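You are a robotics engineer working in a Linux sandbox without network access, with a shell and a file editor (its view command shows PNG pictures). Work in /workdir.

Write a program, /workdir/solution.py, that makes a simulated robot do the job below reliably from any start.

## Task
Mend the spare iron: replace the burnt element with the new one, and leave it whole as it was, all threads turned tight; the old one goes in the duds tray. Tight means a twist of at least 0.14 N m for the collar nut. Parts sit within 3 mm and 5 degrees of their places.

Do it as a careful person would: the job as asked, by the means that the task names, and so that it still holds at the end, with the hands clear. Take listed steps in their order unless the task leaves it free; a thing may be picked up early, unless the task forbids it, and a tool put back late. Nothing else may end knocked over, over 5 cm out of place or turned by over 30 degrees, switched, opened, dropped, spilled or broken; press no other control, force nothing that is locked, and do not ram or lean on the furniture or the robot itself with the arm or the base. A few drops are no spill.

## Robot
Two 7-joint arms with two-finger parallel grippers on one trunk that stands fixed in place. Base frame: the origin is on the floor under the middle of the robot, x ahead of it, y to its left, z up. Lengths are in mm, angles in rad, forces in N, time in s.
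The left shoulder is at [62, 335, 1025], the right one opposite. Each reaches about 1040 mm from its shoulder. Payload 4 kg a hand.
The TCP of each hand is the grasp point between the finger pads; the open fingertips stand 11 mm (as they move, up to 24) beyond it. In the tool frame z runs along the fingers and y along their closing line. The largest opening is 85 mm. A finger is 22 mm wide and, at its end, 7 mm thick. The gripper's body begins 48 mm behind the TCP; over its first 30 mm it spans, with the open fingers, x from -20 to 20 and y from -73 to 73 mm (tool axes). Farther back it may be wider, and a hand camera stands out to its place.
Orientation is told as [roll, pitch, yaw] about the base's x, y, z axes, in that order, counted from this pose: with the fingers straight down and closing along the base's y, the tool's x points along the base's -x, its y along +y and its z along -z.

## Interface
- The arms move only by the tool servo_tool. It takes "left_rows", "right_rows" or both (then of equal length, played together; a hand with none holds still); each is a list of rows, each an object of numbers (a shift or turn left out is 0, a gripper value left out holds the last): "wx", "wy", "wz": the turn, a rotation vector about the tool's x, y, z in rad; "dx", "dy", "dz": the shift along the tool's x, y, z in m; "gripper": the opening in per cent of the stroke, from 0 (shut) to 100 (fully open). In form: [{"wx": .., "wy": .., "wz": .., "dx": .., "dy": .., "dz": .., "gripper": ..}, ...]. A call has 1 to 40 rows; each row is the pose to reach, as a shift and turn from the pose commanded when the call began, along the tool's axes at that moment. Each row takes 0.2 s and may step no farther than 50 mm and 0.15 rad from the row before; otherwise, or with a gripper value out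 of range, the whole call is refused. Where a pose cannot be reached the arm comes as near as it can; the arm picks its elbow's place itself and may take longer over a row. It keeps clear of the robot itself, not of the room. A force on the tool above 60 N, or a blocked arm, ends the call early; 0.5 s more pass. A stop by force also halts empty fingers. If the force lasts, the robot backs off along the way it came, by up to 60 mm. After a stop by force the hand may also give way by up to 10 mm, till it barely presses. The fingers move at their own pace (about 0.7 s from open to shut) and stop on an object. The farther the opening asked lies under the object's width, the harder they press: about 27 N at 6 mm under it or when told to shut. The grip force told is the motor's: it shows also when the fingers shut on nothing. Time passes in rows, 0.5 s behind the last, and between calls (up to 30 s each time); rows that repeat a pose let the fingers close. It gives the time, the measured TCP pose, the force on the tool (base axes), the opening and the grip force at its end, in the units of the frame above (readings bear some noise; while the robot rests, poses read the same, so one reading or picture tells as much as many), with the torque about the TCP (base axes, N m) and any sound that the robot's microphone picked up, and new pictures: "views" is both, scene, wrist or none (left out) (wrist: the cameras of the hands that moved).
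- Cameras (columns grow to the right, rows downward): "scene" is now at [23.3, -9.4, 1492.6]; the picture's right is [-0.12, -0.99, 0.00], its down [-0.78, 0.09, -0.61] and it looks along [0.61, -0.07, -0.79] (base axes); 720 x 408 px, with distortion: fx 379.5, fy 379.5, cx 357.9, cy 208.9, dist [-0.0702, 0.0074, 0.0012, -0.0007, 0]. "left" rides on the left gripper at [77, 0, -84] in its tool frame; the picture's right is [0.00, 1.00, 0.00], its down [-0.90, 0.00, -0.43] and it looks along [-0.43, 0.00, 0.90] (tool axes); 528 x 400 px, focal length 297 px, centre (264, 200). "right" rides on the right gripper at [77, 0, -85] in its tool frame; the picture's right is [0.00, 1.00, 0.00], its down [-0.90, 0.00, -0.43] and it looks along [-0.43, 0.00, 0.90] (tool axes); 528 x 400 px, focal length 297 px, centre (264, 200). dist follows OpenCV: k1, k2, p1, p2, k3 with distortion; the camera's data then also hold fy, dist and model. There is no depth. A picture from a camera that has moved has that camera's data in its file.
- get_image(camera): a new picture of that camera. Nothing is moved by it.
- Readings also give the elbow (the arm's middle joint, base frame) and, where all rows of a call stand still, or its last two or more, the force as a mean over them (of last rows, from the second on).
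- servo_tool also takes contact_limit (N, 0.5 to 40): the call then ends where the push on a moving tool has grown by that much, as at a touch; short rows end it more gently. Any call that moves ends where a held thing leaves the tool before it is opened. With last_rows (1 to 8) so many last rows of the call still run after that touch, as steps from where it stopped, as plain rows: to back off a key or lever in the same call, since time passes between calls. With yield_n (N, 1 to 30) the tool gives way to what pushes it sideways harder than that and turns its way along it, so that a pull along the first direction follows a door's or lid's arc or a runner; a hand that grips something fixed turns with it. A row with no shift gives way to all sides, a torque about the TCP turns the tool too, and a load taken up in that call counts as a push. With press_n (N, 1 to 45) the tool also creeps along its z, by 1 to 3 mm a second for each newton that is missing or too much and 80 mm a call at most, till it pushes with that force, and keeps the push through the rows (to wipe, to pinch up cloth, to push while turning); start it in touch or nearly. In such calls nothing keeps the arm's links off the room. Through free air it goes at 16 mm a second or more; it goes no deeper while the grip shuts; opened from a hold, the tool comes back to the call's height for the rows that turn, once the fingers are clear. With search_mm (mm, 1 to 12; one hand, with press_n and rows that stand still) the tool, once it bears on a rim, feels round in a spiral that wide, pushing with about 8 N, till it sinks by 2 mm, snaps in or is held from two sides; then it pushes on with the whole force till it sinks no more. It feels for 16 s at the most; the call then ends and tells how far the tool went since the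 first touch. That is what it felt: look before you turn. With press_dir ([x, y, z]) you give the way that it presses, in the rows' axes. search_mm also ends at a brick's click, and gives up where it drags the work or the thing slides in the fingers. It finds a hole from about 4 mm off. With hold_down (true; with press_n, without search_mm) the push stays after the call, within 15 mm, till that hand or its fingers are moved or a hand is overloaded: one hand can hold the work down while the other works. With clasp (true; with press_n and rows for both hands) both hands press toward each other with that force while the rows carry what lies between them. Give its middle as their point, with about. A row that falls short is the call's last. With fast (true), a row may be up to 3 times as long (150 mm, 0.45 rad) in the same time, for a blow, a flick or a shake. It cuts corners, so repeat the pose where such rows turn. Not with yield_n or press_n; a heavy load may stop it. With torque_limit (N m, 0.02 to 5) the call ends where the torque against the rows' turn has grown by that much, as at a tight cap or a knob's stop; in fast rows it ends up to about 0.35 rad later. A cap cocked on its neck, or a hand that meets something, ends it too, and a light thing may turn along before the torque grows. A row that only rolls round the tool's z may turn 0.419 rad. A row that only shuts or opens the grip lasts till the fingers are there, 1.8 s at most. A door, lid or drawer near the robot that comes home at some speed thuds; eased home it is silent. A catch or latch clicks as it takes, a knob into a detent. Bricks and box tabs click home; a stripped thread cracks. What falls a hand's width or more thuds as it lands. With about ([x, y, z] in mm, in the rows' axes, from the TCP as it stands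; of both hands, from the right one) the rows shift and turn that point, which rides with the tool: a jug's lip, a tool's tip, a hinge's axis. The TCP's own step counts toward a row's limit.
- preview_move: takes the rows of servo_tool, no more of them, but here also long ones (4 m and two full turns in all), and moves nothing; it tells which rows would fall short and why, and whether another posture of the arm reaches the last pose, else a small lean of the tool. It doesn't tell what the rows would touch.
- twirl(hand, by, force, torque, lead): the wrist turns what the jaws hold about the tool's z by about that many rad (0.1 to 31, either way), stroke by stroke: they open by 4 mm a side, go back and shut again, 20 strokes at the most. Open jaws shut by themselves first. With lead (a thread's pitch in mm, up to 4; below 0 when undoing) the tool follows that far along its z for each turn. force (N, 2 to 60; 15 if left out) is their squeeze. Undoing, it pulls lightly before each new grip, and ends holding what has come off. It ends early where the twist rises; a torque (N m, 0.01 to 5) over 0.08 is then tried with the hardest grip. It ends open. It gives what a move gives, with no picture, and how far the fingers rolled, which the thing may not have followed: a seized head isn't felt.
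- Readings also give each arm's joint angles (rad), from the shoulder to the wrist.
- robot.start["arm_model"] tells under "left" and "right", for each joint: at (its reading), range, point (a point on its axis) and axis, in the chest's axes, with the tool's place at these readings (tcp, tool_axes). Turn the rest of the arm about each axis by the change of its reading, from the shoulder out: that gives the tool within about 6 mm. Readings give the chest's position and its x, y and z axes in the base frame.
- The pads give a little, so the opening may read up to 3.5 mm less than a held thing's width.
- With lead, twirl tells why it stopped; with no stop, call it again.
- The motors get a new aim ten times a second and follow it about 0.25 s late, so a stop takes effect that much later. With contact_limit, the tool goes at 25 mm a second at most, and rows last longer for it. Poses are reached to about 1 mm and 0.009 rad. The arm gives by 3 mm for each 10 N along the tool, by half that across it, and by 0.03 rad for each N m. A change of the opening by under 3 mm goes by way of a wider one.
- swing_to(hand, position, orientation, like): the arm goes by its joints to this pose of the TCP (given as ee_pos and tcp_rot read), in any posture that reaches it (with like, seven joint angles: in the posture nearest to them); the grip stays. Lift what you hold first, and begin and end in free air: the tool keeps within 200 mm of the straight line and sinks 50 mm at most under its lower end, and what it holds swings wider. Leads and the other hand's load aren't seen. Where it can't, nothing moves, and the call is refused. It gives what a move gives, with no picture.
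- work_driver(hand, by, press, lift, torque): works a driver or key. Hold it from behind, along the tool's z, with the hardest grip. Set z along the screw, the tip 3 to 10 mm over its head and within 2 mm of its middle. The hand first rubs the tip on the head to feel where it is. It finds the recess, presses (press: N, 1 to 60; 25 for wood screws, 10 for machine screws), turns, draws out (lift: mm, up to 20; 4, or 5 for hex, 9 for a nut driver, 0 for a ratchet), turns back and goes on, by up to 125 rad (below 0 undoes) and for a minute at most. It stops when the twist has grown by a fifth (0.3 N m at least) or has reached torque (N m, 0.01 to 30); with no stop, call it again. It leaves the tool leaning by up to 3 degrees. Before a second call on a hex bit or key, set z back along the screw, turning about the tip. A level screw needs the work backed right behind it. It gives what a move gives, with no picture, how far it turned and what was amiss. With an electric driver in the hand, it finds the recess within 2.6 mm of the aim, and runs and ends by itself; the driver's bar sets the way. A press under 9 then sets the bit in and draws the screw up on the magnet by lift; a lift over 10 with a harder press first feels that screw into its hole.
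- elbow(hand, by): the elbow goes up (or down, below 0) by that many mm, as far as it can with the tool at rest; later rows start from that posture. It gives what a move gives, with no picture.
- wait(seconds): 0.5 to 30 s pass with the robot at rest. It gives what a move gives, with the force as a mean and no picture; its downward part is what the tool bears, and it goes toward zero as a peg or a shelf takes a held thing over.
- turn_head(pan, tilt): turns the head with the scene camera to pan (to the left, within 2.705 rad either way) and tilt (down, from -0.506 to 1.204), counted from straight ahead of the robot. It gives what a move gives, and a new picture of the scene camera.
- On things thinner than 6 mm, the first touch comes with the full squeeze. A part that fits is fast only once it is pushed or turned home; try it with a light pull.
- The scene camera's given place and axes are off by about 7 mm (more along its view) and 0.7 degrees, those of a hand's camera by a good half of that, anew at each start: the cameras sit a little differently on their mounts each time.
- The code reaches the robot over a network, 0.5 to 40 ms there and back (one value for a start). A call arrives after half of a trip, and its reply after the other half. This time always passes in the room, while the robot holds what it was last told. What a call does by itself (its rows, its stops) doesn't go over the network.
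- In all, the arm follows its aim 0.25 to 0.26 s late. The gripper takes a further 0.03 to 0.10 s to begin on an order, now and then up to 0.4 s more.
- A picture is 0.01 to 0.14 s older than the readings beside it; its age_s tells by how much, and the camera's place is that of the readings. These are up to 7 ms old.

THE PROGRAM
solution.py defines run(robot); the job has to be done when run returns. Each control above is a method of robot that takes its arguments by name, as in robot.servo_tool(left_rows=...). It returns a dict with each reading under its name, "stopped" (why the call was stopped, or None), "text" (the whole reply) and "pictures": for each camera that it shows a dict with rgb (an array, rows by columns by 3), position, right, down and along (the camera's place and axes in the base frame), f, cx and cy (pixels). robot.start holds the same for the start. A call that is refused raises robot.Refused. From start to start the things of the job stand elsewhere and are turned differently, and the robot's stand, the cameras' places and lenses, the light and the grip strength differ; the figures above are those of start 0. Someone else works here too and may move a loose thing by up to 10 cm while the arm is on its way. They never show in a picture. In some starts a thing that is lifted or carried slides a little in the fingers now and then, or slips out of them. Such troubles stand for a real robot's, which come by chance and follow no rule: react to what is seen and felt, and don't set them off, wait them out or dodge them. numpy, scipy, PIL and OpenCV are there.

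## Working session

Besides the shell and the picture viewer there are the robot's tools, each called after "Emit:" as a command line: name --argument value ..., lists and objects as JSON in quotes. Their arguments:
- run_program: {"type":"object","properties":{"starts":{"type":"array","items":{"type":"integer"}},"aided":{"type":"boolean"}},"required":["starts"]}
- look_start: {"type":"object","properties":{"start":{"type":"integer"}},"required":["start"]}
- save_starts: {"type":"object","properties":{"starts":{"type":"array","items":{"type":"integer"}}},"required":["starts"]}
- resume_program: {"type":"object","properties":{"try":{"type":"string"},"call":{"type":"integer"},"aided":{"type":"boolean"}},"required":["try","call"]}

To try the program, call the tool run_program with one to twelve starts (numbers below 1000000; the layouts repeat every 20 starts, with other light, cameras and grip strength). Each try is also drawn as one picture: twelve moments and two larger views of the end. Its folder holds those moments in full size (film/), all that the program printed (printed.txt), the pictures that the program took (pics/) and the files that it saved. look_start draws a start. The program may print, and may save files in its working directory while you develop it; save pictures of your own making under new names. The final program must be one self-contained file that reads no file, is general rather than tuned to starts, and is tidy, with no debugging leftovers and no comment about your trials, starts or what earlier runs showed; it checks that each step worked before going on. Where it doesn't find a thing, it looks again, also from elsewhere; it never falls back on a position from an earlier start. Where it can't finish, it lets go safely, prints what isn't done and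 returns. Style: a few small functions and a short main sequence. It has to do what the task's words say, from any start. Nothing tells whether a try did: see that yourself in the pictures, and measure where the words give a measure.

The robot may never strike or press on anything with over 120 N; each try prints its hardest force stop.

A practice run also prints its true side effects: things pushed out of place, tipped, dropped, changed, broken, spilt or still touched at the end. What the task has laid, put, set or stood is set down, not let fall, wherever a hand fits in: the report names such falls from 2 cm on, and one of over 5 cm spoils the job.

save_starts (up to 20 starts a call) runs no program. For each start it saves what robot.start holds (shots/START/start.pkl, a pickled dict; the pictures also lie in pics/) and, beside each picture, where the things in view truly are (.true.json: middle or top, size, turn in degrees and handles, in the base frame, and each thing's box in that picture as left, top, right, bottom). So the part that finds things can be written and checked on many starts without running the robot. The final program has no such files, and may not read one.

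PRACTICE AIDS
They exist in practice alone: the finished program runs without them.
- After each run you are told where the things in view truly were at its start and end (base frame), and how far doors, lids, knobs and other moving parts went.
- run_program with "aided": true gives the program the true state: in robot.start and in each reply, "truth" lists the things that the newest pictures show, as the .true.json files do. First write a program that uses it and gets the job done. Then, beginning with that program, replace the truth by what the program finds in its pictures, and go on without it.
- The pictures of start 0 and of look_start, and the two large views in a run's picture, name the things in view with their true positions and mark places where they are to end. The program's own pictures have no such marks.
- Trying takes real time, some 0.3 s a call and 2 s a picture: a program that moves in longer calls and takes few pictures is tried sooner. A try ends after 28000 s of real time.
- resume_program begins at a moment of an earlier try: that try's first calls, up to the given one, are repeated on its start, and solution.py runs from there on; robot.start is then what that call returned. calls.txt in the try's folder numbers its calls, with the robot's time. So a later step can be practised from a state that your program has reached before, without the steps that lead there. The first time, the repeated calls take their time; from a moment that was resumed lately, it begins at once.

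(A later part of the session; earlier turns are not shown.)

```bash
cd /workdir && cat -n dev/main.py | sed -n 1,330p
```

```text
     1	"""Mend the spare iron: swap its burnt element for the new one and put it together again.
     2	
     3	Lengths are in mm, angles in rad, forces in N. A hand's pose is [x, y, z, yaw, pitch], a thing's
     4	place on the bench is [x, y, yaw], and the heights given here are counted from the bench top.
     5	"""
     6	import re
     7	from collections import namedtuple
     8	
     9	import cv2
    10	import numpy as np
    11	from scipy.ndimage import gaussian_filter1d
    12	from scipy.optimize import least_squares
    13	from scipy.spatial.transform import Rotation
    14	
    15	Thing = namedtuple('Thing', 'name colour size top good_score')
    16	STAND = Thing("iron's stand", 'green', (110, 110), 15, 0.7)
    17	BLOCK = Thing('parts block', 'wood', (200, 50), 16, 0.38)
    18	TRAY = Thing('duds tray', 'yellow', (130, 90), 25, 0.55)
    19	
    20	# A seat: the height at which the seated part is gripped, and how far it must rise to come clear.
    21	Seat = namedtuple('Seat', 'grip depth')
    22	Part = namedtuple('Part', 'name width on_iron on_block along_block')
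    23	BARREL = Part('barrel', 17.5, Seat(180, 97), Seat(62, 24), 0)
    24	BIT = Part('bit', 11.5, Seat(182, 44), Seat(52, 18), -40)
    25	ELEMENT = Part('element', 6.4, Seat(175, 10), Seat(57, 10), -80)
    26	
    27	NUT, NUT_TOP, BARREL_TOP, TIP = 133, 142, 196, 221
    28	NUT_WIDTH, THREAD_PITCH, THREAD_TURNS = 32, 1.5, 3
    29	TIGHT = 0.2                      # N m, with a margin over the 0.14 asked for
    30	NUT_TILT, SWING = 0.52, 1.4      # the hand leans so that its palm clears the bit
    31	HOVER, CARRY = 130, 290
    32	USUAL_BENCH = 780.0              # only to aim the first looks; the true height is measured
    33	PALM, HAND_CAMERA, CAMERA_LEAN = 48, (77, 0, -84), 0.444
    34	
    35	
    36	class Trouble(Exception):
    37	    """A step did not work."""
    38	
    39	
    40	# ---------------------------------------------------------------- geometry
    41	
    42	def wrap(angle):
    43	    return (angle + np.pi) % (2 * np.pi) - np.pi
    44	
    45	
    46	def in_line(yaw, near):
    47	    """Of the two directions along a line, the one closer to `near`."""
    48	    return near + wrap(2 * (yaw - near)) / 2
    49	
    50	
    51	def turned(points, yaw):
    52	    return np.asarray(points, float) @ Rotation.from_euler('z', yaw).as_matrix().T
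    53	
    54	
    55	def placed(points, place):
    56	    """Points of a thing's own frame, in the base frame."""
    57	    return turned(points, place[2]) + [*place[:2], 0]
    58	
    59	
    60	def grid(xs, ys, z):
    61	    return np.stack(np.meshgrid(xs, ys, [z], indexing='ij'), -1)[:, :, 0]
    62	
    63	
    64	def attitude(yaw, pitch=0.0, roll=0.0):
    65	    return Rotation.from_euler('xyz', [roll, pitch, yaw]).as_matrix() @ np.diag([-1.0, 1.0, -1.0])
    66	
    67	
    68	def pose(point, yaw, pitch=0.0, tool=(0, 0, 0)):
    69	    """The hand's pose that brings the point `tool` of its own frame to `point`."""
    70	    return np.r_[point - attitude(yaw, pitch) @ tool, yaw, pitch]
    71	
    72	
    73	def raised(target, by):
    74	    return target + [0, 0, by, 0, 0]
    75	
    76	
    77	# ---------------------------------------------------------------- seeing
    78	
    79	class View:
    80	    """A picture with its camera; `mount` corrects the camera's place (mm) and axes (rad / 100)."""
    81	
    82	    def __init__(self, picture, mount=np.zeros(6)):
    83	        self.rgb = picture['rgb'].astype(np.float32) + 4
    84	        glare = self.rgb[..., 0] > 254      # there red is clipped: guess it from green
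    85	        self.rgb[glare, 0] = np.maximum(self.rgb[glare, 0], 1.27 * self.rgb[glare, 1])
    86	        axes = np.array([picture[key] for key in ('right', 'down', 'along')], float).T
    87	        self.origin = picture['position'] + axes @ mount[:3]
    88	        self.axes = axes @ Rotation.from_rotvec(mount[3:] / 100).as_matrix()
    89	        self.lens = np.array([[picture['f'], 0, picture['cx'] - 0.5],
    90	                              [0, picture.get('fy', picture['f']), picture['cy'] - 0.5], [0, 0, 1]])
    91	        self.dist = np.array(picture.get('dist', np.zeros(5)), float)
    92	        self.hidden = np.zeros(self.rgb.shape[:2], bool)
    93	
    94	    def sample(self, image, points):
    95	        """The image's values where a table of points appears; NaN where they are out of sight."""
    96	        local = (points - self.origin) @ self.axes
    97	        flat = np.clip(local[..., :2] / np.maximum(local[..., 2:], 1.0), -1.6, 1.6)
    98	        x, y, r2 = flat[..., :1], flat[..., 1:], (flat ** 2).sum(-1, keepdims=True)
    99	        k1, k2, p1, p2, k3 = self.dist
   100	        flat = flat * (1 + r2 * (k1 + r2 * (k2 + r2 * k3)) + 2 * (p1 * y + p2 * x)) + r2 * [p2, p1]
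   101	        pixels = (flat * np.diag(self.lens)[:2] + self.lens[:2, 2]).astype(np.float32)
   102	        return cv2.remap(np.where(self.hidden, np.nan, image), pixels, None, cv2.INTER_LINEAR, borderValue=np.nan)
   103	
   104	    def on_plane(self, pixels, z):
   105	        flat = cv2.undistortPoints(pixels.reshape(-1, 1, 2), self.lens, self.dist)[:, 0]
   106	        rays = np.c_[flat, np.ones(len(flat))] @ self.axes.T
   107	        return self.origin + rays * (z - self.origin[2]) / rays[:, 2:]
   108	
   109	    def brightness(self):
   110	        return np.log(self.rgb.mean(2))
   111	
   112	    def warmth(self):
   113	        red, blue = self.rgb[..., 0], self.rgb[..., 2]
   114	        return (red - np.median(red / blue) * blue) / np.percentile(self.rgb, 80)
   115	
   116	    def shade(self, colour):
   117	        """How well each pixel has this colour (0 to 1), whatever the light and the colour cast."""
   118	        ratios = -np.diff(np.log(self.rgb), axis=2)
   119	        red, yellow = (ratios - np.median(ratios, (0, 1))).transpose(2, 0, 1)
   120	        ramps = {'green': [(-red, 0.04, 0.14), (yellow, -0.25, -0.12)],
   121	                 'blue': [(-yellow, 0.1, 0.25)],
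   122	                 'yellow': [(yellow, 0.3, 0.5)],
   123	                 'wood': [(self.warmth(), 0.13, 0.45), (-yellow, -0.5, -0.38)]}[colour]
   124	        return np.prod([np.clip((value - low) / (high - low), 0, 1) for value, low, high in ramps], 0)
   125	
   126	
   127	def find_thing(view, thing, bench, around, reach, strictness=0.6):
   128	    """The rough place of a thing within reach of a point, by its colour and size, or None."""
   129	    span, cell = np.arange(-reach - 100, reach + 100, 3.0), np.arange(-132, 133, 3.0)
   130	    points = grid(span + around[0], span + around[1], bench + thing.top)
   131	    from_above = view.sample(view.shade(thing.colour), points)
   132	    layers = np.dstack([np.nan_to_num(from_above), np.isfinite(from_above)])
   133	
   134	    def mean_in(area):
   135	        total, share = cv2.filter2D(layers, -1, area / area.sum()).transpose(2, 0, 1)
   136	        return total / np.maximum(share, 0.6)
   137	
   138	    bonus = np.where(np.linalg.norm(points[..., :2] - around[:2], axis=-1) < reach, 0.0, -1.0)
   139	    if thing is STAND:      # the iron's blue handle tells it from other green things
   140	        bonus += 0.3 * np.nan_to_num(view.sample(view.shade('blue'), points + [0, 0, 85]))
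   141	    best, place = strictness * thing.good_score, None
   142	    for yaw in np.arange(-np.pi / 2, np.pi / 2, 0.05):
   143	        beyond = (np.abs(turned(grid(cell, cell, 0), -yaw)[..., :2]) - np.divide(thing.size, 2)).max(-1)
   144	        score = mean_in(beyond < 0) - mean_in((beyond >= 0) & (beyond < 18)) + bonus
   145	        if score.max() > best:
   146	            best, place = score.max(), np.r_[points.reshape(-1, 3)[score.argmax(), :2], yaw]
   147	    return place
   148	
   149	
   150	def ring(radius, centre, darker=1):
   151	    """Edge points of a circle, each with the direction to its darker side (1: outward, -1: inward)."""
   152	    angles = np.linspace(0, 2 * np.pi, 48, endpoint=False)
   153	    outward = np.c_[np.cos(angles), np.sin(angles), 0 * angles]
   154	    return np.c_[centre + radius * outward, darker * outward]
   155	
   156	
   157	def rectangle(size, z):
   158	    """Edge points of a rectangle, each with its outward direction."""
   159	    edges = []
   160	    for side in range(4):
   161	        out, half = size[side % 2] / 2, size[1 - side % 2] / 2
   162	        edges += [turned([[out, offset, z], [1, 0, 0]], side * np.pi / 2).ravel()
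   163	                  for offset in np.arange(3 - half, half - 2.9, 2.0)]
   164	    return np.array(edges)
   165	
   166	
   167	def seek_outline(views, image, outline, around, reach, turns=(0,)):
   168	    """Of all places within reach, the one at which most of the outline lies on edges."""
   169	    span = np.arange(-reach, reach + 1.0)
   170	    shifts, images, tried = grid(span, span, 0).reshape(-1, 1, 3), [image(view) for view in views], []
   171	    for yaw in around[2] + np.array(turns):
   172	        points = placed(outline[:, :3], [*around[:2], yaw]) + shifts
   173	        across = 1.3 * turned(outline[:, 3:], yaw)
   174	        falls = np.hstack([view.sample(values, points - across) - view.sample(values, points + across)
   175	                           for view, values in zip(views, images)])
   176	        score = np.nansum(np.tanh(falls / 0.25), 1)
   177	        tried.append((score.max(), *(around[:2] + shifts[score.argmax(), 0, :2]), yaw))
   178	    return np.array(max(tried)[1:])
   179	
   180	
   181	def fit_outline(views, image, outline, place, slack=1.0):
   182	    """Draw an outline onto the edges next to it; gives its place and which of its points lie on one."""
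   183	    for reach in slack * np.array([3.0, 2.0, 1.5]):
   184	        arms, normals = turned(outline[:, :3], place[2]), turned(outline[:, 3:], place[2])
   185	        steps = np.arange(-reach - 2, reach + 2.01, 0.1)
   186	        probes = placed(outline[:, :3], place)[:, None] + steps[:, None] * normals[:, None]
   187	        profiles = np.vstack([view.sample(image(view), probes) for view in views])
   188	        falls = -12.5 * gaussian_filter1d(profiles, 5, axis=1, order=1)[:, 20:-20]
   189	        offsets, sharp = steps[20:-20][falls.argmax(1)], falls.max(1) > 0.06
   190	        slopes = np.tile(np.c_[normals[:, :2], np.cross(arms, normals)[:, 2] / 100], (len(views), 1))
   191	        shift = least_squares(lambda s: np.r_[(slopes @ s - offsets)[sharp], 0.1 * s], np.zeros(3),
   192	                              loss='cauchy', f_scale=reach / 6).x
   193	        place = place + shift * [1, 1, 0.01]
   194	    return place, sharp & (np.abs(slopes @ shift - offsets) < slack)
   195	
   196	
   197	def match_pictures(pictures):
   198	    """For each two pictures, the pixels at which both show the same speck."""
   199	    sift = cv2.SIFT_create(contrastThreshold=0.012)
   200	    found = [sift.detectAndCompute(cv2.cvtColor(p['rgb'], cv2.COLOR_RGB2GRAY), None) for p in pictures]
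   201	    matches = []
   202	    for i, j in zip(*np.triu_indices(len(pictures), 1)):
   203	        pairs = cv2.BFMatcher().knnMatch(found[i][1], found[j][1], k=2)
   204	        pixels = [(found[i][0][m.queryIdx].pt, found[j][0][m.trainIdx].pt)
   205	                  for m, second in pairs if m.distance < 0.8 * second.distance]
   206	        if len(pixels) > 10:
   207	            matches.append((i, j, *(np.array(pixels) - 0.25).transpose(1, 0, 2)))
   208	    if not matches:
   209	        raise Trouble('the hand camera shows too little of the bench')
   210	    return matches
   211	
   212	
   213	def calibrate(pictures, matches, bench, trust):
   214	    """The camera mount and bench height at which the bench's specks agree in all the pictures."""
   215	    def gaps(guess):
   216	        views = [View(picture, guess[:6]) for picture in pictures]
   217	        return np.vstack([views[i].on_plane(a, guess[6]) - views[j].on_plane(b, guess[6])
   218	                          for i, j, a, b in matches])[:, :2]
   219	
   220	    guess = np.r_[np.zeros(6), bench]
   221	    for limit in (30, 6, 2.5, 1.5):
   222	        near = np.linalg.norm(gaps(guess), axis=1) < limit
   223	        guess = least_squares(
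   224	            lambda g: np.r_[gaps(g)[near].ravel(), g[:6] / 10, np.full(trust, g[6] - bench)],
   225	            guess, loss='cauchy', f_scale=limit / 4).x
   226	    return guess[:6], guess[6]
   227	
   228	
   229	# ---------------------------------------------------------------- moving
   230	
   231	class Hand:
   232	    """One arm. Its moves return False where they were stopped or fell short."""
   233	
   234	    def __init__(self, robot, side):
   235	        self.robot, self.side, self.sign = robot, side, 1 if side == 'left' else -1
   236	        self.mount, self.holding, self.last_sound = np.zeros(6), None, None
   237	        self.read(robot.start)
   238	        self.resume(0.0, self.rpy[1])
   239	
   240	    def read(self, reply):
   241	        self.pos, self.rpy, self.force, self.torque, self.width = (
   242	            np.array(reply[f'{self.side}_{key}'], float)
   243	            for key in ('ee_pos', 'tcp_rot', 'contact_force', 'wrist_torque', 'gripper_width'))
   244	        self.listen(reply)
   245	
   246	    def listen(self, reply):
   247	        for line in re.findall('heard.*', reply['text']):
   248	            self.last_sound = [self.last_sound, *re.findall('snap|pop', line)][-1]
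   249	
   250	    def resume(self, near_yaw, pitch):
   251	        """Go on from where the hand has come to stand."""
   252	        self.aim, self.aim_axes = self.pos, attitude(*self.rpy[::-1])
   253	        self.goal = np.r_[self.pos, near_yaw + wrap(self.rpy[2] - near_yaw), pitch]
   254	
   255	    def row(self, target, opening):
   256	        shift = (target[:3] - self.aim) @ self.aim_axes / 1000
   257	        turn = Rotation.from_matrix(self.aim_axes.T @ attitude(*target[3:])).as_rotvec()
   258	        row = dict(zip(('dx', 'dy', 'dz', 'wx', 'wy', 'wz'), np.r_[shift, turn].tolist()))
   259	        return row if opening is None else dict(row, gripper=float(opening / 0.85))
   260	
   261	    def play(self, path, opening=None, **options):
   262	        for start in range(0, len(path), 40):
   263	            part = path[start:start + 40]
   264	            rows = {f'{self.side}_rows': [self.row(target, opening) for target in part]}
   265	            reply = self.robot.servo_tool(**rows, **options)
   266	            self.read(reply)
   267	            done = not (reply['stopped'] or 'out of reach' in reply['text'] or 'press_n' in options)
   268	            if done:
   269	                self.goal, self.aim, self.aim_axes = part[-1], part[-1][:3], attitude(*part[-1][3:])
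   270	            else:
   271	                nearest = min([self.goal, *part], key=lambda target: np.abs(
   272	                    attitude(*target[3:]) - attitude(*self.rpy[::-1])).sum())
   273	                self.resume(nearest[3], self.rpy[1] if np.ptp([self.goal[4], part[-1][4]]) else nearest[4])
   274	            if self.holding and self.width < self.holding.width - 3.5:
   275	                name, self.holding = self.holding.name, None
   276	                raise Trouble(f'the {name} slipped out of the fingers')
   277	            if not done:
   278	                return False
   279	        return True
   280	
   281	    def move(self, *targets, step=30.0, **options):
   282	        path = [self.goal]
   283	        for target in targets:
   284	            way = target - path[-1]
   285	            count = max(1, np.linalg.norm(way[:3]) / step, np.linalg.norm(way[3:]) / 0.13)
   286	            path += list(np.linspace(path[-1], target, int(np.ceil(count)) + 1)[1:])
   287	        return self.play(path[1:], **options)
   288	
   289	    def at_height(self, z):
   290	        return np.r_[self.goal[:2], z, self.goal[3:]]
   291	
   292	    def travel(self, target, height, **options):
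   293	        """Up to the height, across, and down to the target."""
   294	        for _ in range(3):
   295	            up = self.at_height(max(height, self.goal[2]))
   296	            across = raised(target, max(0, height - target[2]))
   297	            if self.move(up, across, target, **options) or self.move(across, target, **options):
   298	                return
   299	        raise Trouble(f'the {self.side} hand cannot get to {target[:3].round()}')
   300	
   301	    def lower(self, target, leg, force=2.5, step=3.0):
   302	        """Go down in short legs, steering out the arm's play after each; False at a touch."""
   303	        legs = int(max(1, np.ceil(abs(target[2] - self.goal[2]) / leg)))
   304	        for z in np.linspace(self.goal[2], target[2], legs + 1)[1:]:
   305	            if not self.move(raised(target, z - target[2]), step=step, contact_limit=force):
   306	                return False
   307	            self.aim = self.aim + np.r_[0.7 * (self.pos - self.goal[:3])[:2], 0]
   308	        return True
   309	
   310	    def grip(self, opening):
   311	        self.play([self.goal], opening)
   312	        return self.width
   313	
   314	    def release(self):
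   315	        self.holding = None
   316	        self.grip(min(self.width + 16, 85))
   317	
   318	    def park(self, bench):
   319	        self.travel(pose([300, 580 * self.sign, bench + 320], 1.8 * self.sign), bench + CARRY)
   320	
   321	    def easy_yaw(self, place):
   322	        """The yaw from which the wrist can turn far either way: toward the shoulder."""
   323	        return self.sign * (np.arctan2(335 - self.sign * place[1], 62 - place[0]) % (2 * np.pi))
   324	
   325	    def yaw_along(self, place):
   326	        return in_line(place[2], self.easy_yaw(place))
   327	
   328	    def picture(self):
   329	        self.play([self.goal])
   330	        reply = self.robot.get_image(camera=self.side)
```

```bash
cd /workdir && cat -n dev/main.py | sed -n 330,700p; cat dev/dbg.py; cat dev/t_v2.py; ls dev runs
```

```text
   330	        reply = self.robot.get_image(camera=self.side)
   331	        self.listen(reply)
   332	        return reply['pictures'][self.side]
   333	
   334	    def view(self):
   335	        view = View(self.picture(), self.mount)
   336	        view.hidden[235:] = True                            # the fingers
   337	        view.hidden[178:, 225:303] |= bool(self.holding)    # and what they hold
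   338	        return view
   339	
   340	
   341	# ---------------------------------------------------------------- the job
   342	
   343	class Job:
   344	    def __init__(self, robot):
   345	        self.robot, self.left, self.right = robot, Hand(robot, 'left'), Hand(robot, 'right')
   346	        self.bench, self.places = USUAL_BENCH, {}
   347	
   348	    def on_iron(self, height, yaw, *lean):
   349	        return pose([*self.places[STAND][:2], self.bench + height], yaw, *lean)
   350	
   351	    def look_round(self, thing):
   352	        """Find a thing with the head camera; failing that, with the hands away and the head turned."""
   353	        around, reach = ((450, 0), 450) if thing is STAND else (self.places[STAND], 350)
   354	        reply = self.robot.get_image(camera='scene')
   355	        for pan in (0.0, 0.5, -0.5, None):
   356	            place = find_thing(View(reply['pictures']['scene']), thing, self.bench, np.array(around), reach, 1.0)
   357	            if place is not None:
   358	                return place
   359	            if pan is None:
   360	                raise Trouble(f'the {thing.name} is not to be seen')
   361	            self.right.park(self.bench)
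   362	            self.left.park(self.bench)
   363	            reply = self.robot.turn_head(pan=pan, tilt=0.95)
   364	
   365	    def look_from_above(self, hand, thing):
   366	        """Bring the hand over a thing, wherever it lies now, and return the view from there."""
   367	        for _ in range(5):
   368	            before = self.places[thing]
   369	            yaw = hand.easy_yaw(before) if thing is STAND else hand.yaw_along(before)
   370	            hand.travel(pose([*before[:2], self.bench + CARRY], yaw), self.bench + CARRY)
   371	            view = hand.view()
   372	            seen = find_thing(view, thing, self.bench, before, 130)
   373	            place = self.look_round(thing) if seen is None else seen
   374	            self.places[thing] = np.r_[place[:2], in_line(place[2], before[2])]
   375	            if seen is not None and np.linalg.norm(seen[:2] - before[:2]) < 15:
   376	                return view
   377	        raise Trouble(f'the {thing.name} cannot be made out')
   378	
   379	    def approach(self, hand, thing, hover, slack):
   380	        """Go to the pose hover(place) over a loose thing, and make sure that it has stayed there."""
   381	        outline = rectangle(thing.size, self.bench + thing.top)
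   382	        ends = np.abs(outline[:, 3]) > 0.5
   383	        for _ in range(4):
   384	            view = self.look_from_above(hand, thing)
   385	            place, on_edge = fit_outline([view], View.warmth, outline, self.places[thing], 12, slack)
   386	            if on_edge[ends].sum() < 12 or on_edge[~ends].sum() < 50:
   387	                continue
   388	            self.places[thing] = place
   389	            hand.travel(hover(place), self.bench + HOVER)
   390	            again, on_edge = fit_outline([hand.view()], View.warmth, outline[~ends], place, 12, slack)
   391	            if on_edge.sum() > 40 and np.linalg.norm(again[:2] - place[:2]) < 2.5 * slack:
   392	                return hover(place)
   393	        raise Trouble(f'the {thing.name} cannot be placed exactly')
   394	
   395	    def survey(self):
   396	        for thing in (STAND, BLOCK, TRAY):
   397	            self.places[thing] = self.look_round(thing)
   398	        self.right.park(self.bench)
   399	        for skew in (0.0, 0.2, -0.2):
   400	            if self.measure_iron(skew):
   401	                break
   402	        else:
   403	            raise Trouble("the iron's axis cannot be made out")
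   404	        view = self.look_from_above(self.left, BLOCK)
   405	        spots = grid([ELEMENT.along_block, -ELEMENT.along_block], [-1, 0, 1], self.bench + BLOCK.top)
   406	        place, _ = fit_outline([view], View.warmth, rectangle(BLOCK.size, spots[0, 0, 2]), self.places[BLOCK], 12)
   407	        element, empty_hole = view.sample(view.brightness(), placed(spots, place)).mean(1)
   408	        if element < empty_hole:
   409	            self.places[BLOCK][2] += np.pi
   410	
   411	    def measure_iron(self, skew):
   412	        """Calibrate the left camera on the bench, find the iron's axis with it, and feel its height."""
   413	        hand = self.left
   414	        self.look_from_above(hand, STAND)
   415	        yaw, pictures = hand.easy_yaw(self.places[STAND]) + skew, []
   416	        for target in (self.on_iron(270, yaw - 1.3), self.on_iron(370, yaw - 1.3, CAMERA_LEAN, HAND_CAMERA),
   417	                       self.on_iron(330, yaw, CAMERA_LEAN, HAND_CAMERA),
   418	                       self.on_iron(370, yaw + 1.3, CAMERA_LEAN, HAND_CAMERA), self.on_iron(270, yaw)):
   419	            hand.travel(target, self.bench + TIP + 25)
   420	            pictures.append(hand.picture())
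   421	        matches = match_pictures(pictures)
   422	        for trust in (0, 2000):
   423	            hand.mount, self.bench = calibrate(pictures, matches, self.bench, trust)
   424	            views = [View(picture, hand.mount) for picture in pictures[1:4]]
   425	            rough = find_thing(views[1], STAND, self.bench, self.places[STAND], 30)
   426	            if rough is None:
   427	                return False
   428	            rings = np.vstack([ring(8.5, self.bench + BARREL_TOP), ring(4.4, self.bench + BARREL_TOP, -1),
   429	                               ring(15.2, self.bench + NUT_TOP, -1)])
   430	            self.places[STAND], on_edge = fit_outline(views, View.brightness, rings, rough, 5)
   431	            if on_edge.mean() < 0.5:
   432	                return False
   433	            if not trust:
   434	                self.bench = self.touch_tip() - TIP
   435	        return True
   436	
   437	    def touch_tip(self):
   438	        """Press lightly on the bit's tip with the palm; gives the tip's height."""
   439	        hand = self.left
   440	        target = self.on_iron(TIP - PALM, hand.yaw_along(self.places[BLOCK]))
   441	        hand.travel(raised(target, 45), self.bench + TIP + 25, opening=50)
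   442	        if hand.lower(raised(target, 6), 20):
   443	            hand.lower(raised(target, -8), 14, force=6, step=0.7)
   444	        tip = hand.pos[2] + PALM
   445	        hand.move(raised(target, 15), step=5)
   446	        if tip < self.bench + TIP - 6:
   447	            raise Trouble('the bit is not where it should be')
   448	        return tip
   449	
   450	    def take(self, hand, part, target, depth):
   451	        """From above, grip a seated part at the target pose and draw it out."""
   452	        hand.grip(part.width + 18)
   453	        if not (hand.lower(raised(target, 9), 40, force=4, step=5) and hand.lower(target, 3, force=4)):
   454	            return False
   455	        if abs(hand.grip(0) - part.width) < 2.5:
   456	            hand.holding = part
   457	            if hand.move(raised(target, 15), step=3, contact_limit=20):
   458	                return hand.move(raised(target, max(depth, 15) + 15), step=6)
   459	        hand.release()
   460	        return False
   461	
   462	    def insert(self, part, target, depth, press):
   463	        """From above, lower the held part onto its seat, feeling round where it catches, and let go."""
   464	        hand = self.left
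   465	        if hand.lower(raised(target, depth + 10), 40, step=5):
   466	            hand.lower(raised(target, depth + 2), 2.7)
   467	        for _ in range(5):
   468	            hand.lower(hand.at_height(target[2] - 3), 12)
   469	            if hand.pos[2] < target[2] + 2:
   470	                hand.move(hand.at_height(target[2] - 6), step=1, contact_limit=press)
   471	                hand.release()
   472	                hand.move(hand.at_height(target[2] + 60), step=15)
   473	                return True
   474	            hand.play([hand.goal] * 3, press_n=press, search_mm=4)
   475	        hand.move(hand.at_height(max(hand.goal[2], target[2] + depth) + 15), step=6)
   476	        return False
   477	
   478	    def over_iron(self, part, height):
   479	        """Bring the left hand over the iron; gives its pose on the part seated there."""
   480	        target = self.on_iron(part.on_iron.grip, self.left.yaw_along(self.places[BLOCK]))
   481	        self.left.travel(raised(target, height), self.bench + CARRY)
   482	        return target
   483	
   484	    def over_block(self, part):
   485	        """Bring the left hand over the part's seat on the block; gives its pose on the part seated there."""
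   486	        def hover(place):
   487	            return pose(placed([part.along_block, 0, self.bench + HOVER], place), self.left.yaw_along(place))
   488	        return raised(self.approach(self.left, BLOCK, hover, 1.0), part.on_block.grip - HOVER)
   489	
   490	    def set_aside(self, part):
   491	        insist(f'the {part.name} does not come off',
   492	               lambda: self.take(self.left, part, self.over_iron(part, 60), part.on_iron.depth - 5))
   493	        insist(f'the {part.name} does not go on its peg',
   494	               lambda: self.insert(part, self.over_block(part), part.on_block.depth, 6))
   495	
   496	    def fit(self, part):
   497	        insist(f'the {part.name} cannot be picked up',
   498	               lambda: self.take(self.left, part, self.over_block(part), part.on_block.depth))
   499	        insist(f'the {part.name} does not go on the iron',
   500	               lambda: self.insert(part, self.over_iron(part, part.on_iron.depth + 13), part.on_iron.depth, 10))
   501	        if part is not ELEMENT and self.left.last_sound != 'snap':
   502	            self.press_home()
   503	
   504	    def discard_element(self):
   505	        """Grip the burnt element aslant, so that it can be laid nearly flat in the tray."""
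   506	        hand = self.right
   507	        self.left.park(self.bench)
   508	        target = self.on_iron(172, hand.easy_yaw(self.places[STAND]), np.pi / 4, (0, 0, 12))
   509	
   510	        def pull():
   511	            hand.travel(raised(target, 60), self.bench + CARRY)
   512	            return self.take(hand, ELEMENT, target, ELEMENT.on_iron.depth)
   513	
   514	        def hover(place):
   515	            yaw = hand.yaw_along(place)
   516	            return pose(placed([-14, 0, self.bench + 160], [*place[:2], yaw]), yaw, -0.4, (0, 0, 12))
   517	
   518	        def lay():
   519	            hand.lower(raised(self.approach(hand, TRAY, hover, 3.0), -145), 70, step=4)
   520	            return hand.pos[2] < self.bench + 48
   521	
   522	        insist('the burnt element does not come out', pull)
   523	        insist('the burnt element does not go into the tray', lay)
   524	        hand.release()
   525	        hand.move(hand.at_height(self.bench + HOVER), np.r_[hand.at_height(self.bench + HOVER + 40)[:4], 0], step=15)
   526	        view = self.look_from_above(hand, TRAY)
   527	        spots = placed(grid(np.arange(-48, 49), np.arange(-28, 29), self.bench + 8), self.places[TRAY])
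   528	        floor = view.sample(view.brightness(), spots)
   529	        if (floor < np.nanmedian(floor) - 0.45).sum() < 120:
   530	            raise Trouble('the burnt element is not seen in the tray')
   531	        hand.park(self.bench)
   532	
   533	    def at_nut(self, turns_undone, yaw):
   534	        height = NUT + THREAD_PITCH * turns_undone
   535	        return self.on_iron(height, yaw, NUT_TILT, (0, 0, 14))
   536	
   537	    def reach_nut(self, turns_undone, yaw):
   538	        target = self.at_nut(turns_undone, yaw)
   539	        self.left.travel(raised(target, 22), self.bench + CARRY, opening=50)
   540	        if not self.left.move(target, step=5, contact_limit=5):
   541	            raise Trouble('something is in the way of the collar nut')
   542	
   543	    def grip_nut(self):
   544	        if abs(self.left.grip(NUT_WIDTH - 6) - NUT_WIDTH + 1) > 3.5:
   545	            raise Trouble('the collar nut is not between the fingers')
   546	
   547	    def swing(self, turns_undone, yaw, **options):
   548	        """Turn the leaning hand round the iron's axis."""
   549	        start = self.left.goal[3]
   550	        yaws = np.linspace(start, yaw, int(np.ceil(abs(yaw - start) / 0.14)) + 2)[1:]
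   551	        return self.left.play([self.at_nut(turns_undone, y) for y in yaws], **options)
   552	
   553	    def leave_nut(self):
   554	        self.left.grip(50)
   555	        self.left.move(self.left.at_height(self.bench + TIP + 40))
   556	
   557	    def undo_nut(self):
   558	        hand, middle = self.left, self.left.easy_yaw(self.places[STAND])
   559	        self.reach_nut(0, middle - SWING)
   560	        for turns in np.arange(SWING / np.pi, 2 * THREAD_TURNS, SWING / np.pi):
   561	            undone = min(turns, THREAD_TURNS)
   562	            self.grip_nut()
   563	            self.swing(undone, middle + SWING)
   564	            if turns > THREAD_TURNS:
   565	                on_nut = hand.goal
   566	                free = hand.move(raised(on_nut, 5), step=1, contact_limit=6)
   567	                hand.move(on_nut, step=2)
   568	                if free:
   569	                    return self.leave_nut()
   570	            hand.grip(NUT_WIDTH + 12)
   571	            self.swing(undone, middle - SWING)
   572	        raise Trouble('the collar nut does not come free')
   573	
   574	    def cinch(self, turns_undone):
   575	        """Turn on in small steps; True once the twist about the iron's axis stays at tight."""
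   576	        hand, twists = self.left, []
   577	        for yaw in hand.goal[3] - 0.04 * np.arange(1, 11):
   578	            hand.play([self.at_nut(turns_undone, yaw)] * 3)
   579	            lever = np.r_[hand.pos[:2] - self.places[STAND][:2], 0] / 1000
   580	            twists.append((hand.torque + np.cross(lever, hand.force))[2])
   581	            if len(twists) >= 4 and min(twists[-3:]) > TIGHT:
   582	                return True
   583	        return False
   584	
   585	    def run_nut_down(self):
   586	        """Screw the nut on; True if it came tight, and only at the end of its thread."""
   587	        hand, middle = self.left, self.left.easy_yaw(self.places[STAND])
   588	        self.reach_nut(THREAD_TURNS, middle + SWING)
   589	        turns, tight = 0.0, False
   590	        while not tight and turns < 2 * THREAD_TURNS:
   591	            undone = max(THREAD_TURNS - turns - 0.8, -0.3)
   592	            self.swing(undone + 0.5, middle + SWING)
   593	            self.grip_nut()
   594	            limit = 0.08 if turns > THREAD_TURNS - 1 else 0.2
   595	            tight = not self.swing(undone, middle - SWING, torque_limit=limit) and self.cinch(undone)
   596	            turns += max(middle + SWING - hand.goal[3], 0.4) / (2 * np.pi)
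   597	            hand.grip(NUT_WIDTH + 12)
   598	        self.leave_nut()
   599	        return tight and turns > THREAD_TURNS - 0.3
   600	
   601	    def tighten_nut(self):
   602	        if not self.run_nut_down():
   603	            self.undo_nut()
   604	            if not self.run_nut_down():
   605	                raise Trouble('the collar nut does not come tight')
   606	
   607	    def press_home(self):
   608	        """A push on the bit snaps the element into its socket, should it have been jogged loose."""
   609	        insist('the element does not stay home in its socket',
   610	               lambda: abs(self.touch_tip() - self.bench - TIP) < 1.5 and self.left.last_sound == 'snap')
   611	
   612	    def stand_clear(self):
   613	        """Set down what is still held, and take both hands away."""
   614	        for hand in (self.left, self.right):
   615	            try:
   616	                if hand.holding:
   617	                    place = self.places[TRAY]
   618	                    hand.travel(pose([*place[:2], self.bench + HOVER], hand.yaw_along(place)), self.bench + CARRY)
   619	                    hand.lower(hand.at_height(self.bench), 70, step=4)
   620	                hand.release()
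   621	                hand.park(self.bench)
   622	            except (Trouble, self.robot.Refused) as why:
   623	                print(f'The {hand.side} hand is not clear: {why}.')
   624	
   625	
   626	def insist(complaint, attempt, times=3):
   627	    if not any(attempt() for _ in range(times)):
   628	        raise Trouble(complaint)
   629	
   630	
   631	def run(robot):
   632	    job = Job(robot)
   633	    steps = [('find the iron, the parts block and the duds tray', job.survey),
   634	             ('undo the collar nut', job.undo_nut),
   635	             ('take off the barrel with its nut', lambda: job.set_aside(BARREL)),
   636	             ('take off the bit', lambda: job.set_aside(BIT)),
   637	             ('put the burnt element in the duds tray', job.discard_element),
   638	             ('fit the new element', lambda: job.fit(ELEMENT)),
   639	             ('put the bit back', lambda: job.fit(BIT)),
   640	             ('put the barrel back', lambda: job.fit(BARREL)),
   641	             ('tighten the collar nut', job.tighten_nut),
   642	             ('check that all is home', job.press_home)]
   643	    try:
   644	        while steps:
   645	            steps[0][1]()
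   646	            steps.pop(0)
   647	        print('The iron is mended.')
   648	    except (Trouble, robot.Refused) as why:
   649	        print(f'Stopped: {why}. Not done: {"; ".join(name for name, _ in steps)}.')
   650	    job.stand_clear()


# ======== DEBUG (development only)
import pickle as _pk, traceback as _tb
_N = [0]
_LOG = []
def _log(*a):
    _LOG.append(f'[{_N[0]}] ' + ' '.join(str(np.round(x, 2)) if isinstance(x, (np.ndarray, float)) else str(x) for x in a))
def _wrapcall(robot, name):
    f = getattr(robot, name)
    def g(**kw):
        _N[0] += 1
        r = f(**kw)
        extra = [l.split('; the commanded')[0] for l in r['text'].split('\n') if not l.startswith(('left_', 'right_', 'clock', 'chest', 'head', 'left joints', 'right joints'))]
        extra = [e for e in extra if e.strip()]
        side = 'right' if 'right_rows' in kw else 'left'
        if name == 'servo_tool' and extra:
            _log('t=%s' % r['clock'], side[0], np.array(r[side + '_ee_pos']), 'w', r[side + '_gripper_width'], ' | '.join(extra).replace('stopped in row 3 (left hand): it sank and bears again, or is held from two sides', 'sank').replace('the left tool went since the first touch', 'went')[:240])
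        if r.get('pictures'):
            for cam, P in r['pictures'].items():
                _pk.dump(dict(P=P, truth=r.get('truth')), open('p%03d_%s.pkl' % (_N[0], cam), 'wb'))
        return r
    return g
class _Robot:
    def __init__(s, robot):
        s.start, s.Refused = robot.start, robot.Refused
        for n in ('servo_tool', 'get_image', 'turn_head'): setattr(s, n, _wrapcall(robot, n))
def _trace(cls, name, after=lambda s, r: ()):
    f = getattr(cls, name)
    def g(s, *a, **kw):
        r = f(s, *a, **kw)
        _log(name, *[x.name for x in a if hasattr(x, 'name')], '->', r if not isinstance(r, View) else '', *after(s, r))
        return r
    setattr(cls, name, g)
_trace(Job, 'look_round'); _trace(Job, 'approach'); _trace(Job, 'touch_tip'); _trace(Job, 'cinch'); _trace(Job, 'run_nut_down'); _trace(Job, 'undo_nut')
_trace(Job, 'measure_iron', lambda s, r: (s.places[STAND], s.bench, s.left.mount))
_trace(Job, 'survey', lambda s, r: (s.places[BLOCK], s.places[TRAY]))
_trace(Job, 'take', lambda s, r: (s.left.width, s.right.width)); _trace(Job, 'insert'); _trace(Job, 'discard_element')
_fo = fit_outline
def fit_outline(views, image, outline, place, *a):
    p, e = _fo(views, image, outline, place, *a)
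    ends = np.tile(np.abs(outline[:, 3]) > 0.5, len(views))
    _log('   fit', p, 'moved', p - place, 'ends', e[ends].sum(), 'sides', e[~ends].sum(), 'of', len(e))
    return p, e
_play = Hand.play
def _p(s, path, opening=None, **o):
    r = _play(s, path, opening, **o)
    if len(path) == 3 and path[0] is path[1] and not o: _log('   twist', s.torque, s.force)
    return r
Hand.play = _p
_run = run
def run(robot):
    try: _run(_Robot(robot))
    except Exception: print(_tb.format_exc())
    open('log.txt', 'w').write('\n'.join(_LOG) + '\n')
import sys, glob, pickle, json,time,re; sys.path.insert(0,'dev')
src=open('dev/main.py').read().replace("best, place = strictness * thing.good_score, None","best, place = -9, None").replace("[score.argmax(), :2], yaw]\n    return place","[score.argmax(), :2], yaw]\n    return place, best").replace("    best, place = -9","    if AVOID is not None: bonus[np.linalg.norm(points[..., :2]-AVOID,axis=-1)<130]=-9\n    best, place = -9")
exec(src); AVOID=None
np.set_printoptions(linewidth=250,suppress=True,formatter={'float':lambda x:'%5.1f'%x})
for d in sorted(glob.glob('runs/01[46]_*'))[int(sys.argv[1])::2]:
    F=sorted(glob.glob(d+'/p*_left.pkl')); P=[pickle.load(open(f,'rb'))['P'] for f in F]
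    m,h=calibrate(P[1:6],match_pictures(P[1:6]),780.,2000)
    V=[View(p,m) for p in P[2:5]]; t=time.time()
    rough,s=find_thing(V[1],STAND,h,P[3]['position'],30)
    rings=np.vstack([ring(8.5,[0,0,h+BARREL_TOP]),ring(4.4,[0,0,h+BARREL_TOP],-1),ring(15.2,[0,0,h+NUT_TOP],-1)])
    a=seek_outline(V,View.brightness,rings,np.r_[P[3]['position'][:2],0],25); p,e=fit_outline(V,View.brightness,rings,a)
    print(d[-2:],'iron: camera',P[3]['position'][:2]-p[:2],'rough',rough[:2]-p[:2],'%.2f'%s,'fit',p[:2],'%.2f'%e.mean(),round(time.time()-t,1))
    out=''
    for f,p in list(zip(F,P))[6:]:
        if abs(p['position'][2]-1154)>5 or p['along'][2]<-.95 or p['along'][0]>-.38: continue
        v=View(p,m); v.hidden[235:]=True; v.hidden[178:,225:303]=True
        a=p['position'][:2]+77*p['along'][:2]/np.linalg.norm(p['along'][:2])
        AVOID=None; r,s=find_thing(v,BLOCK,780,a,130); AVOID=r[:2]; _,s2=find_thing(v,BLOCK,780,a,130); AVOID=None
        O=np.vstack([rectangle(BLOCK.size,h+16),ring(4.3,[80,0,h+16],-1)]); t=time.time()
        q=seek_outline([v],View.warmth,O,r,18,np.arange(-3,4)*0.012); q,e=fit_outline([v],View.warmth,O,q)
        ends=np.abs(O[:-48,3])>.5
        out+=f'   {s:.2f}/{s2:.2f} {q[:2]} r{(r-q)[0]:.0f} e{e[:-48][ends].sum()} s{e[:-48][~ends].sum()} h{e[-48:].sum()}\n'
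    print(''.join(out.splitlines(True)[:3]),end='')
dev:
cal.pkl
dbg.py
e1.py
e10.py
e2.py
e3.py
e4.py
e5.py
e6.py
e7.py
e8.py
e9.py
hand.py
lib.py
main.py
mont.py
p1.py
showp.py
t_cal.py
t_coarse.py
t_col.py
t_fit.py
t_main.py
t_prof.py
t_score.py
t_shade.py
t_v2.py
t_wood.py
vis.py
vis2.py

runs:
002_start2
003_start2
004_start2
005_start2
006_start2
007_start2
008_start2
009_start2
010_start2
011_start0
012_start1
012_start10
012_start11
012_start12
012_start15
012_start17
012_start18
012_start3
012_start5
012_start8
013_start1
014_start0
014_start4
016_start41
016_start42
016_start43
016_start45
016_start46
016_start47
016_start48
016_start49
016_start50
016_start51
```

```bash
cd /workdir && ls runs/016_start46 | head -50; ls runs/012_start1; cat runs/016_start46/printed.txt | head -30; cat dev/t_main.py | head -40; cat dev/t_score.py
```

```text
calls.txt
film.png
log.txt
p001_scene.pkl
p002_scene.pkl
p003_scene.pkl
p007_left.pkl
p010_left.pkl
p013_left.pkl
p016_left.pkl
p019_left.pkl
p022_left.pkl
p030_left.pkl
p075_left.pkl
p078_left.pkl
p103_left.pkl
p106_left.pkl
p130_right.pkl
p133_right.pkl
p141_right.pkl
p145_left.pkl
p148_left.pkl
p170_left.pkl
p173_left.pkl
p198_left.pkl
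p201_left.pkl
printed.txt
solution.py
blk0.pkl
blk1.pkl
blk2.pkl
blk3.pkl
blk4.pkl
blk5.pkl
cal0.pkl
cal1.pkl
cal2.pkl
cal3.pkl
cal4.pkl
calls.txt
film.png
final.pkl
held_burntelement_960.pkl
held_hollowbit_832.pkl
held_hollowbit_962.pkl
held_newelement_837.pkl
held_steelbarrel_842.pkl
held_steelbarrel_960.pkl
ins_hollowbit_832.pkl
ins_hollowbit_962.pkl
ins_newelement_955.pkl
ins_steelbarrel_842.pkl
ins_steelbarrel_960.pkl
pre_burntelement_960.pkl
pre_hollowbit_832.pkl
pre_hollowbit_962.pkl
pre_newelement_837.pkl
pre_steelbarrel_842.pkl
pre_steelbarrel_960.pkl
printed.txt
scene0.pkl
solution.py
tray.pkl
tray_after.pkl
Stopped: the bit is not where it should be. Not done: check that all is home.
import sys, glob, pickle, json,time; sys.path.insert(0,'dev')
import main as M
from main import *
np.set_printoptions(linewidth=250,suppress=True,formatter={'float':lambda x:'%6.2f'%x})
def dark(v,f):
    b=v.sample(v.brightness(),f); return (b<np.median(b)-0.45).sum()
for d in sorted(glob.glob('runs/012_*'))[:10]:
    Ds=[pickle.load(open(f'{d}/cal{k}.pkl','rb')) for k in (0,1,3,2,4)]
    P=[D['P'] for D in Ds]; t=time.time()
    c=np.array([t for t in Ds[2]['truth'] if t['name']=='collar nut'][0]['centre'],float)
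    mt=match_pictures(P); out=''
    for trust in ():
        m,h=calibrate(P,mt,780.0,trust)
        V=[View(p,m) for p in P[1:4]]
        rough=find_thing(V[1],STAND,h,c+[8,-8,0],30)
        rings = np.vstack([ring(8.5, h + BARREL_TOP), ring(4.4, h + BARREL_TOP, -1), ring(15.2, h + NUT_TOP, -1)])
        p,e=fit_outline(V,View.brightness,rings,rough,5)
        out+=f' h {h:.2f} rough {rough[:2]-c[:2]} fit {p[:2]-c[:2]} {e.mean():.2f} |'
    D=pickle.load(open(f'{d}/tray.pkl','rb')); v=View(D['P']); T=[t for t in D['truth'] if t['name']=='duds'][0]
    r=find_thing(v,TRAY,780,np.array(T['top']),130); O=rectangle(TRAY.size,805); p,e=fit_outline([v],View.warmth,O,r,12,3); ends=np.abs(O[:,3])>.5
    out+=f' tray {p[:2]-T["top"][:2]} {e[ends].sum()} {e[~ends].sum()}'
    D=pickle.load(open(f'{d}/tray_after.pkl','rb')); v=View(D['P'])
    p2,e=fit_outline([v],View.warmth,O[~ends],p,12,3)
    floor = placed(grid(np.arange(-48, 49), np.arange(-28, 29), 788), p)
    out+=f' again {p2[:2]-p[:2]} {e.sum()} dark {dark(v,floor)}'
    v=View(pickle.load(open(f'{d}/tray.pkl','rb'))['P']); out+=f' empty {dark(v,floor)}'
    print(d[-3:],out,round(time.time()-t,1))
import sys, glob, pickle, json,time,re; sys.path.insert(0,'dev')
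src=open('dev/main.py').read().replace("best, place = strictness * thing.good_score, None","best, place = -9, None").replace("[score.argmax(), :2], yaw]\n    return place","[score.argmax(), :2], yaw]\n    return place, best").replace("    best, place = -9","    if AVOID is not None: bonus[np.linalg.norm(points[..., :2]-AVOID,axis=-1)<(130 if thing is BLOCK else 90)]=-9\n    best, place = -9")
exec(src)
np.set_printoptions(linewidth=250,suppress=True,formatter={'float':lambda x:'%4.0f'%x})
names={STAND:'collar nut',BLOCK:'iron parts block',TRAY:'duds'}
def both(v,th,T,around,reach):
    global AVOID
    if names[th] not in T:
        AVOID=None; return 'HIDDEN %s %.2f'%find_thing(v,th,780,np.array(around),reach)
    t=T[names[th]]; c=np.array(t.get('centre',t.get('top')))[:2]
    AVOID=None; p,s=find_thing(v,th,780,np.array(around if around is not None else c+[20,-20]),reach)
    AVOID=c; _,s2=find_thing(v,th,780,np.array(around if around is not None else c+[20,-20]),reach)
    return f'{p[:2]-c} {s:.2f}/{s2:.2f}'
if sys.argv[1]=='s':
  for i in range(int(sys.argv[2]),int(sys.argv[3])):
    S=pickle.load(open(f'shots/{i}/start.pkl','rb')); T={t['name']:t for t in json.load(open(f'shots/{i}/pics/000_scene.true.json'))['things']}
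    v=View(S['pictures']['scene']); c=T['collar nut']['centre'][:2]; t=time.time()
    print(i,both(v,STAND,T,(450,0),450),both(v,BLOCK,T,c,350),both(v,TRAY,T,c,350),round(time.time()-t))
else:
  for d in sorted(glob.glob('runs/012_*')):
    out=d[-3:]
    for n,th,hold in (('cal4',STAND,0),('blk0',BLOCK,0),('blk1',BLOCK,1),('blk4',BLOCK,0),('tray',TRAY,1)):
        D=pickle.load(open(f'{d}/{n}.pkl','rb')); v=View(D['P']); v.hidden[235:]=True; v.hidden[178:,225:303]|=bool(hold)
        out+=' | '+both(v,th,{t['name']:t for t in D['truth']},None,130)
    print(out)
  AVOID=None
  for n in ('075','081','088'):
    v=View(pickle.load(open(f'runs/014_start0/p{n}_left.pkl','rb'))['P']); v.hidden[235:]=True; v.hidden[178:,225:303]=True
    print(find_thing(v,BLOCK,780,np.array([530,110]),130))
```

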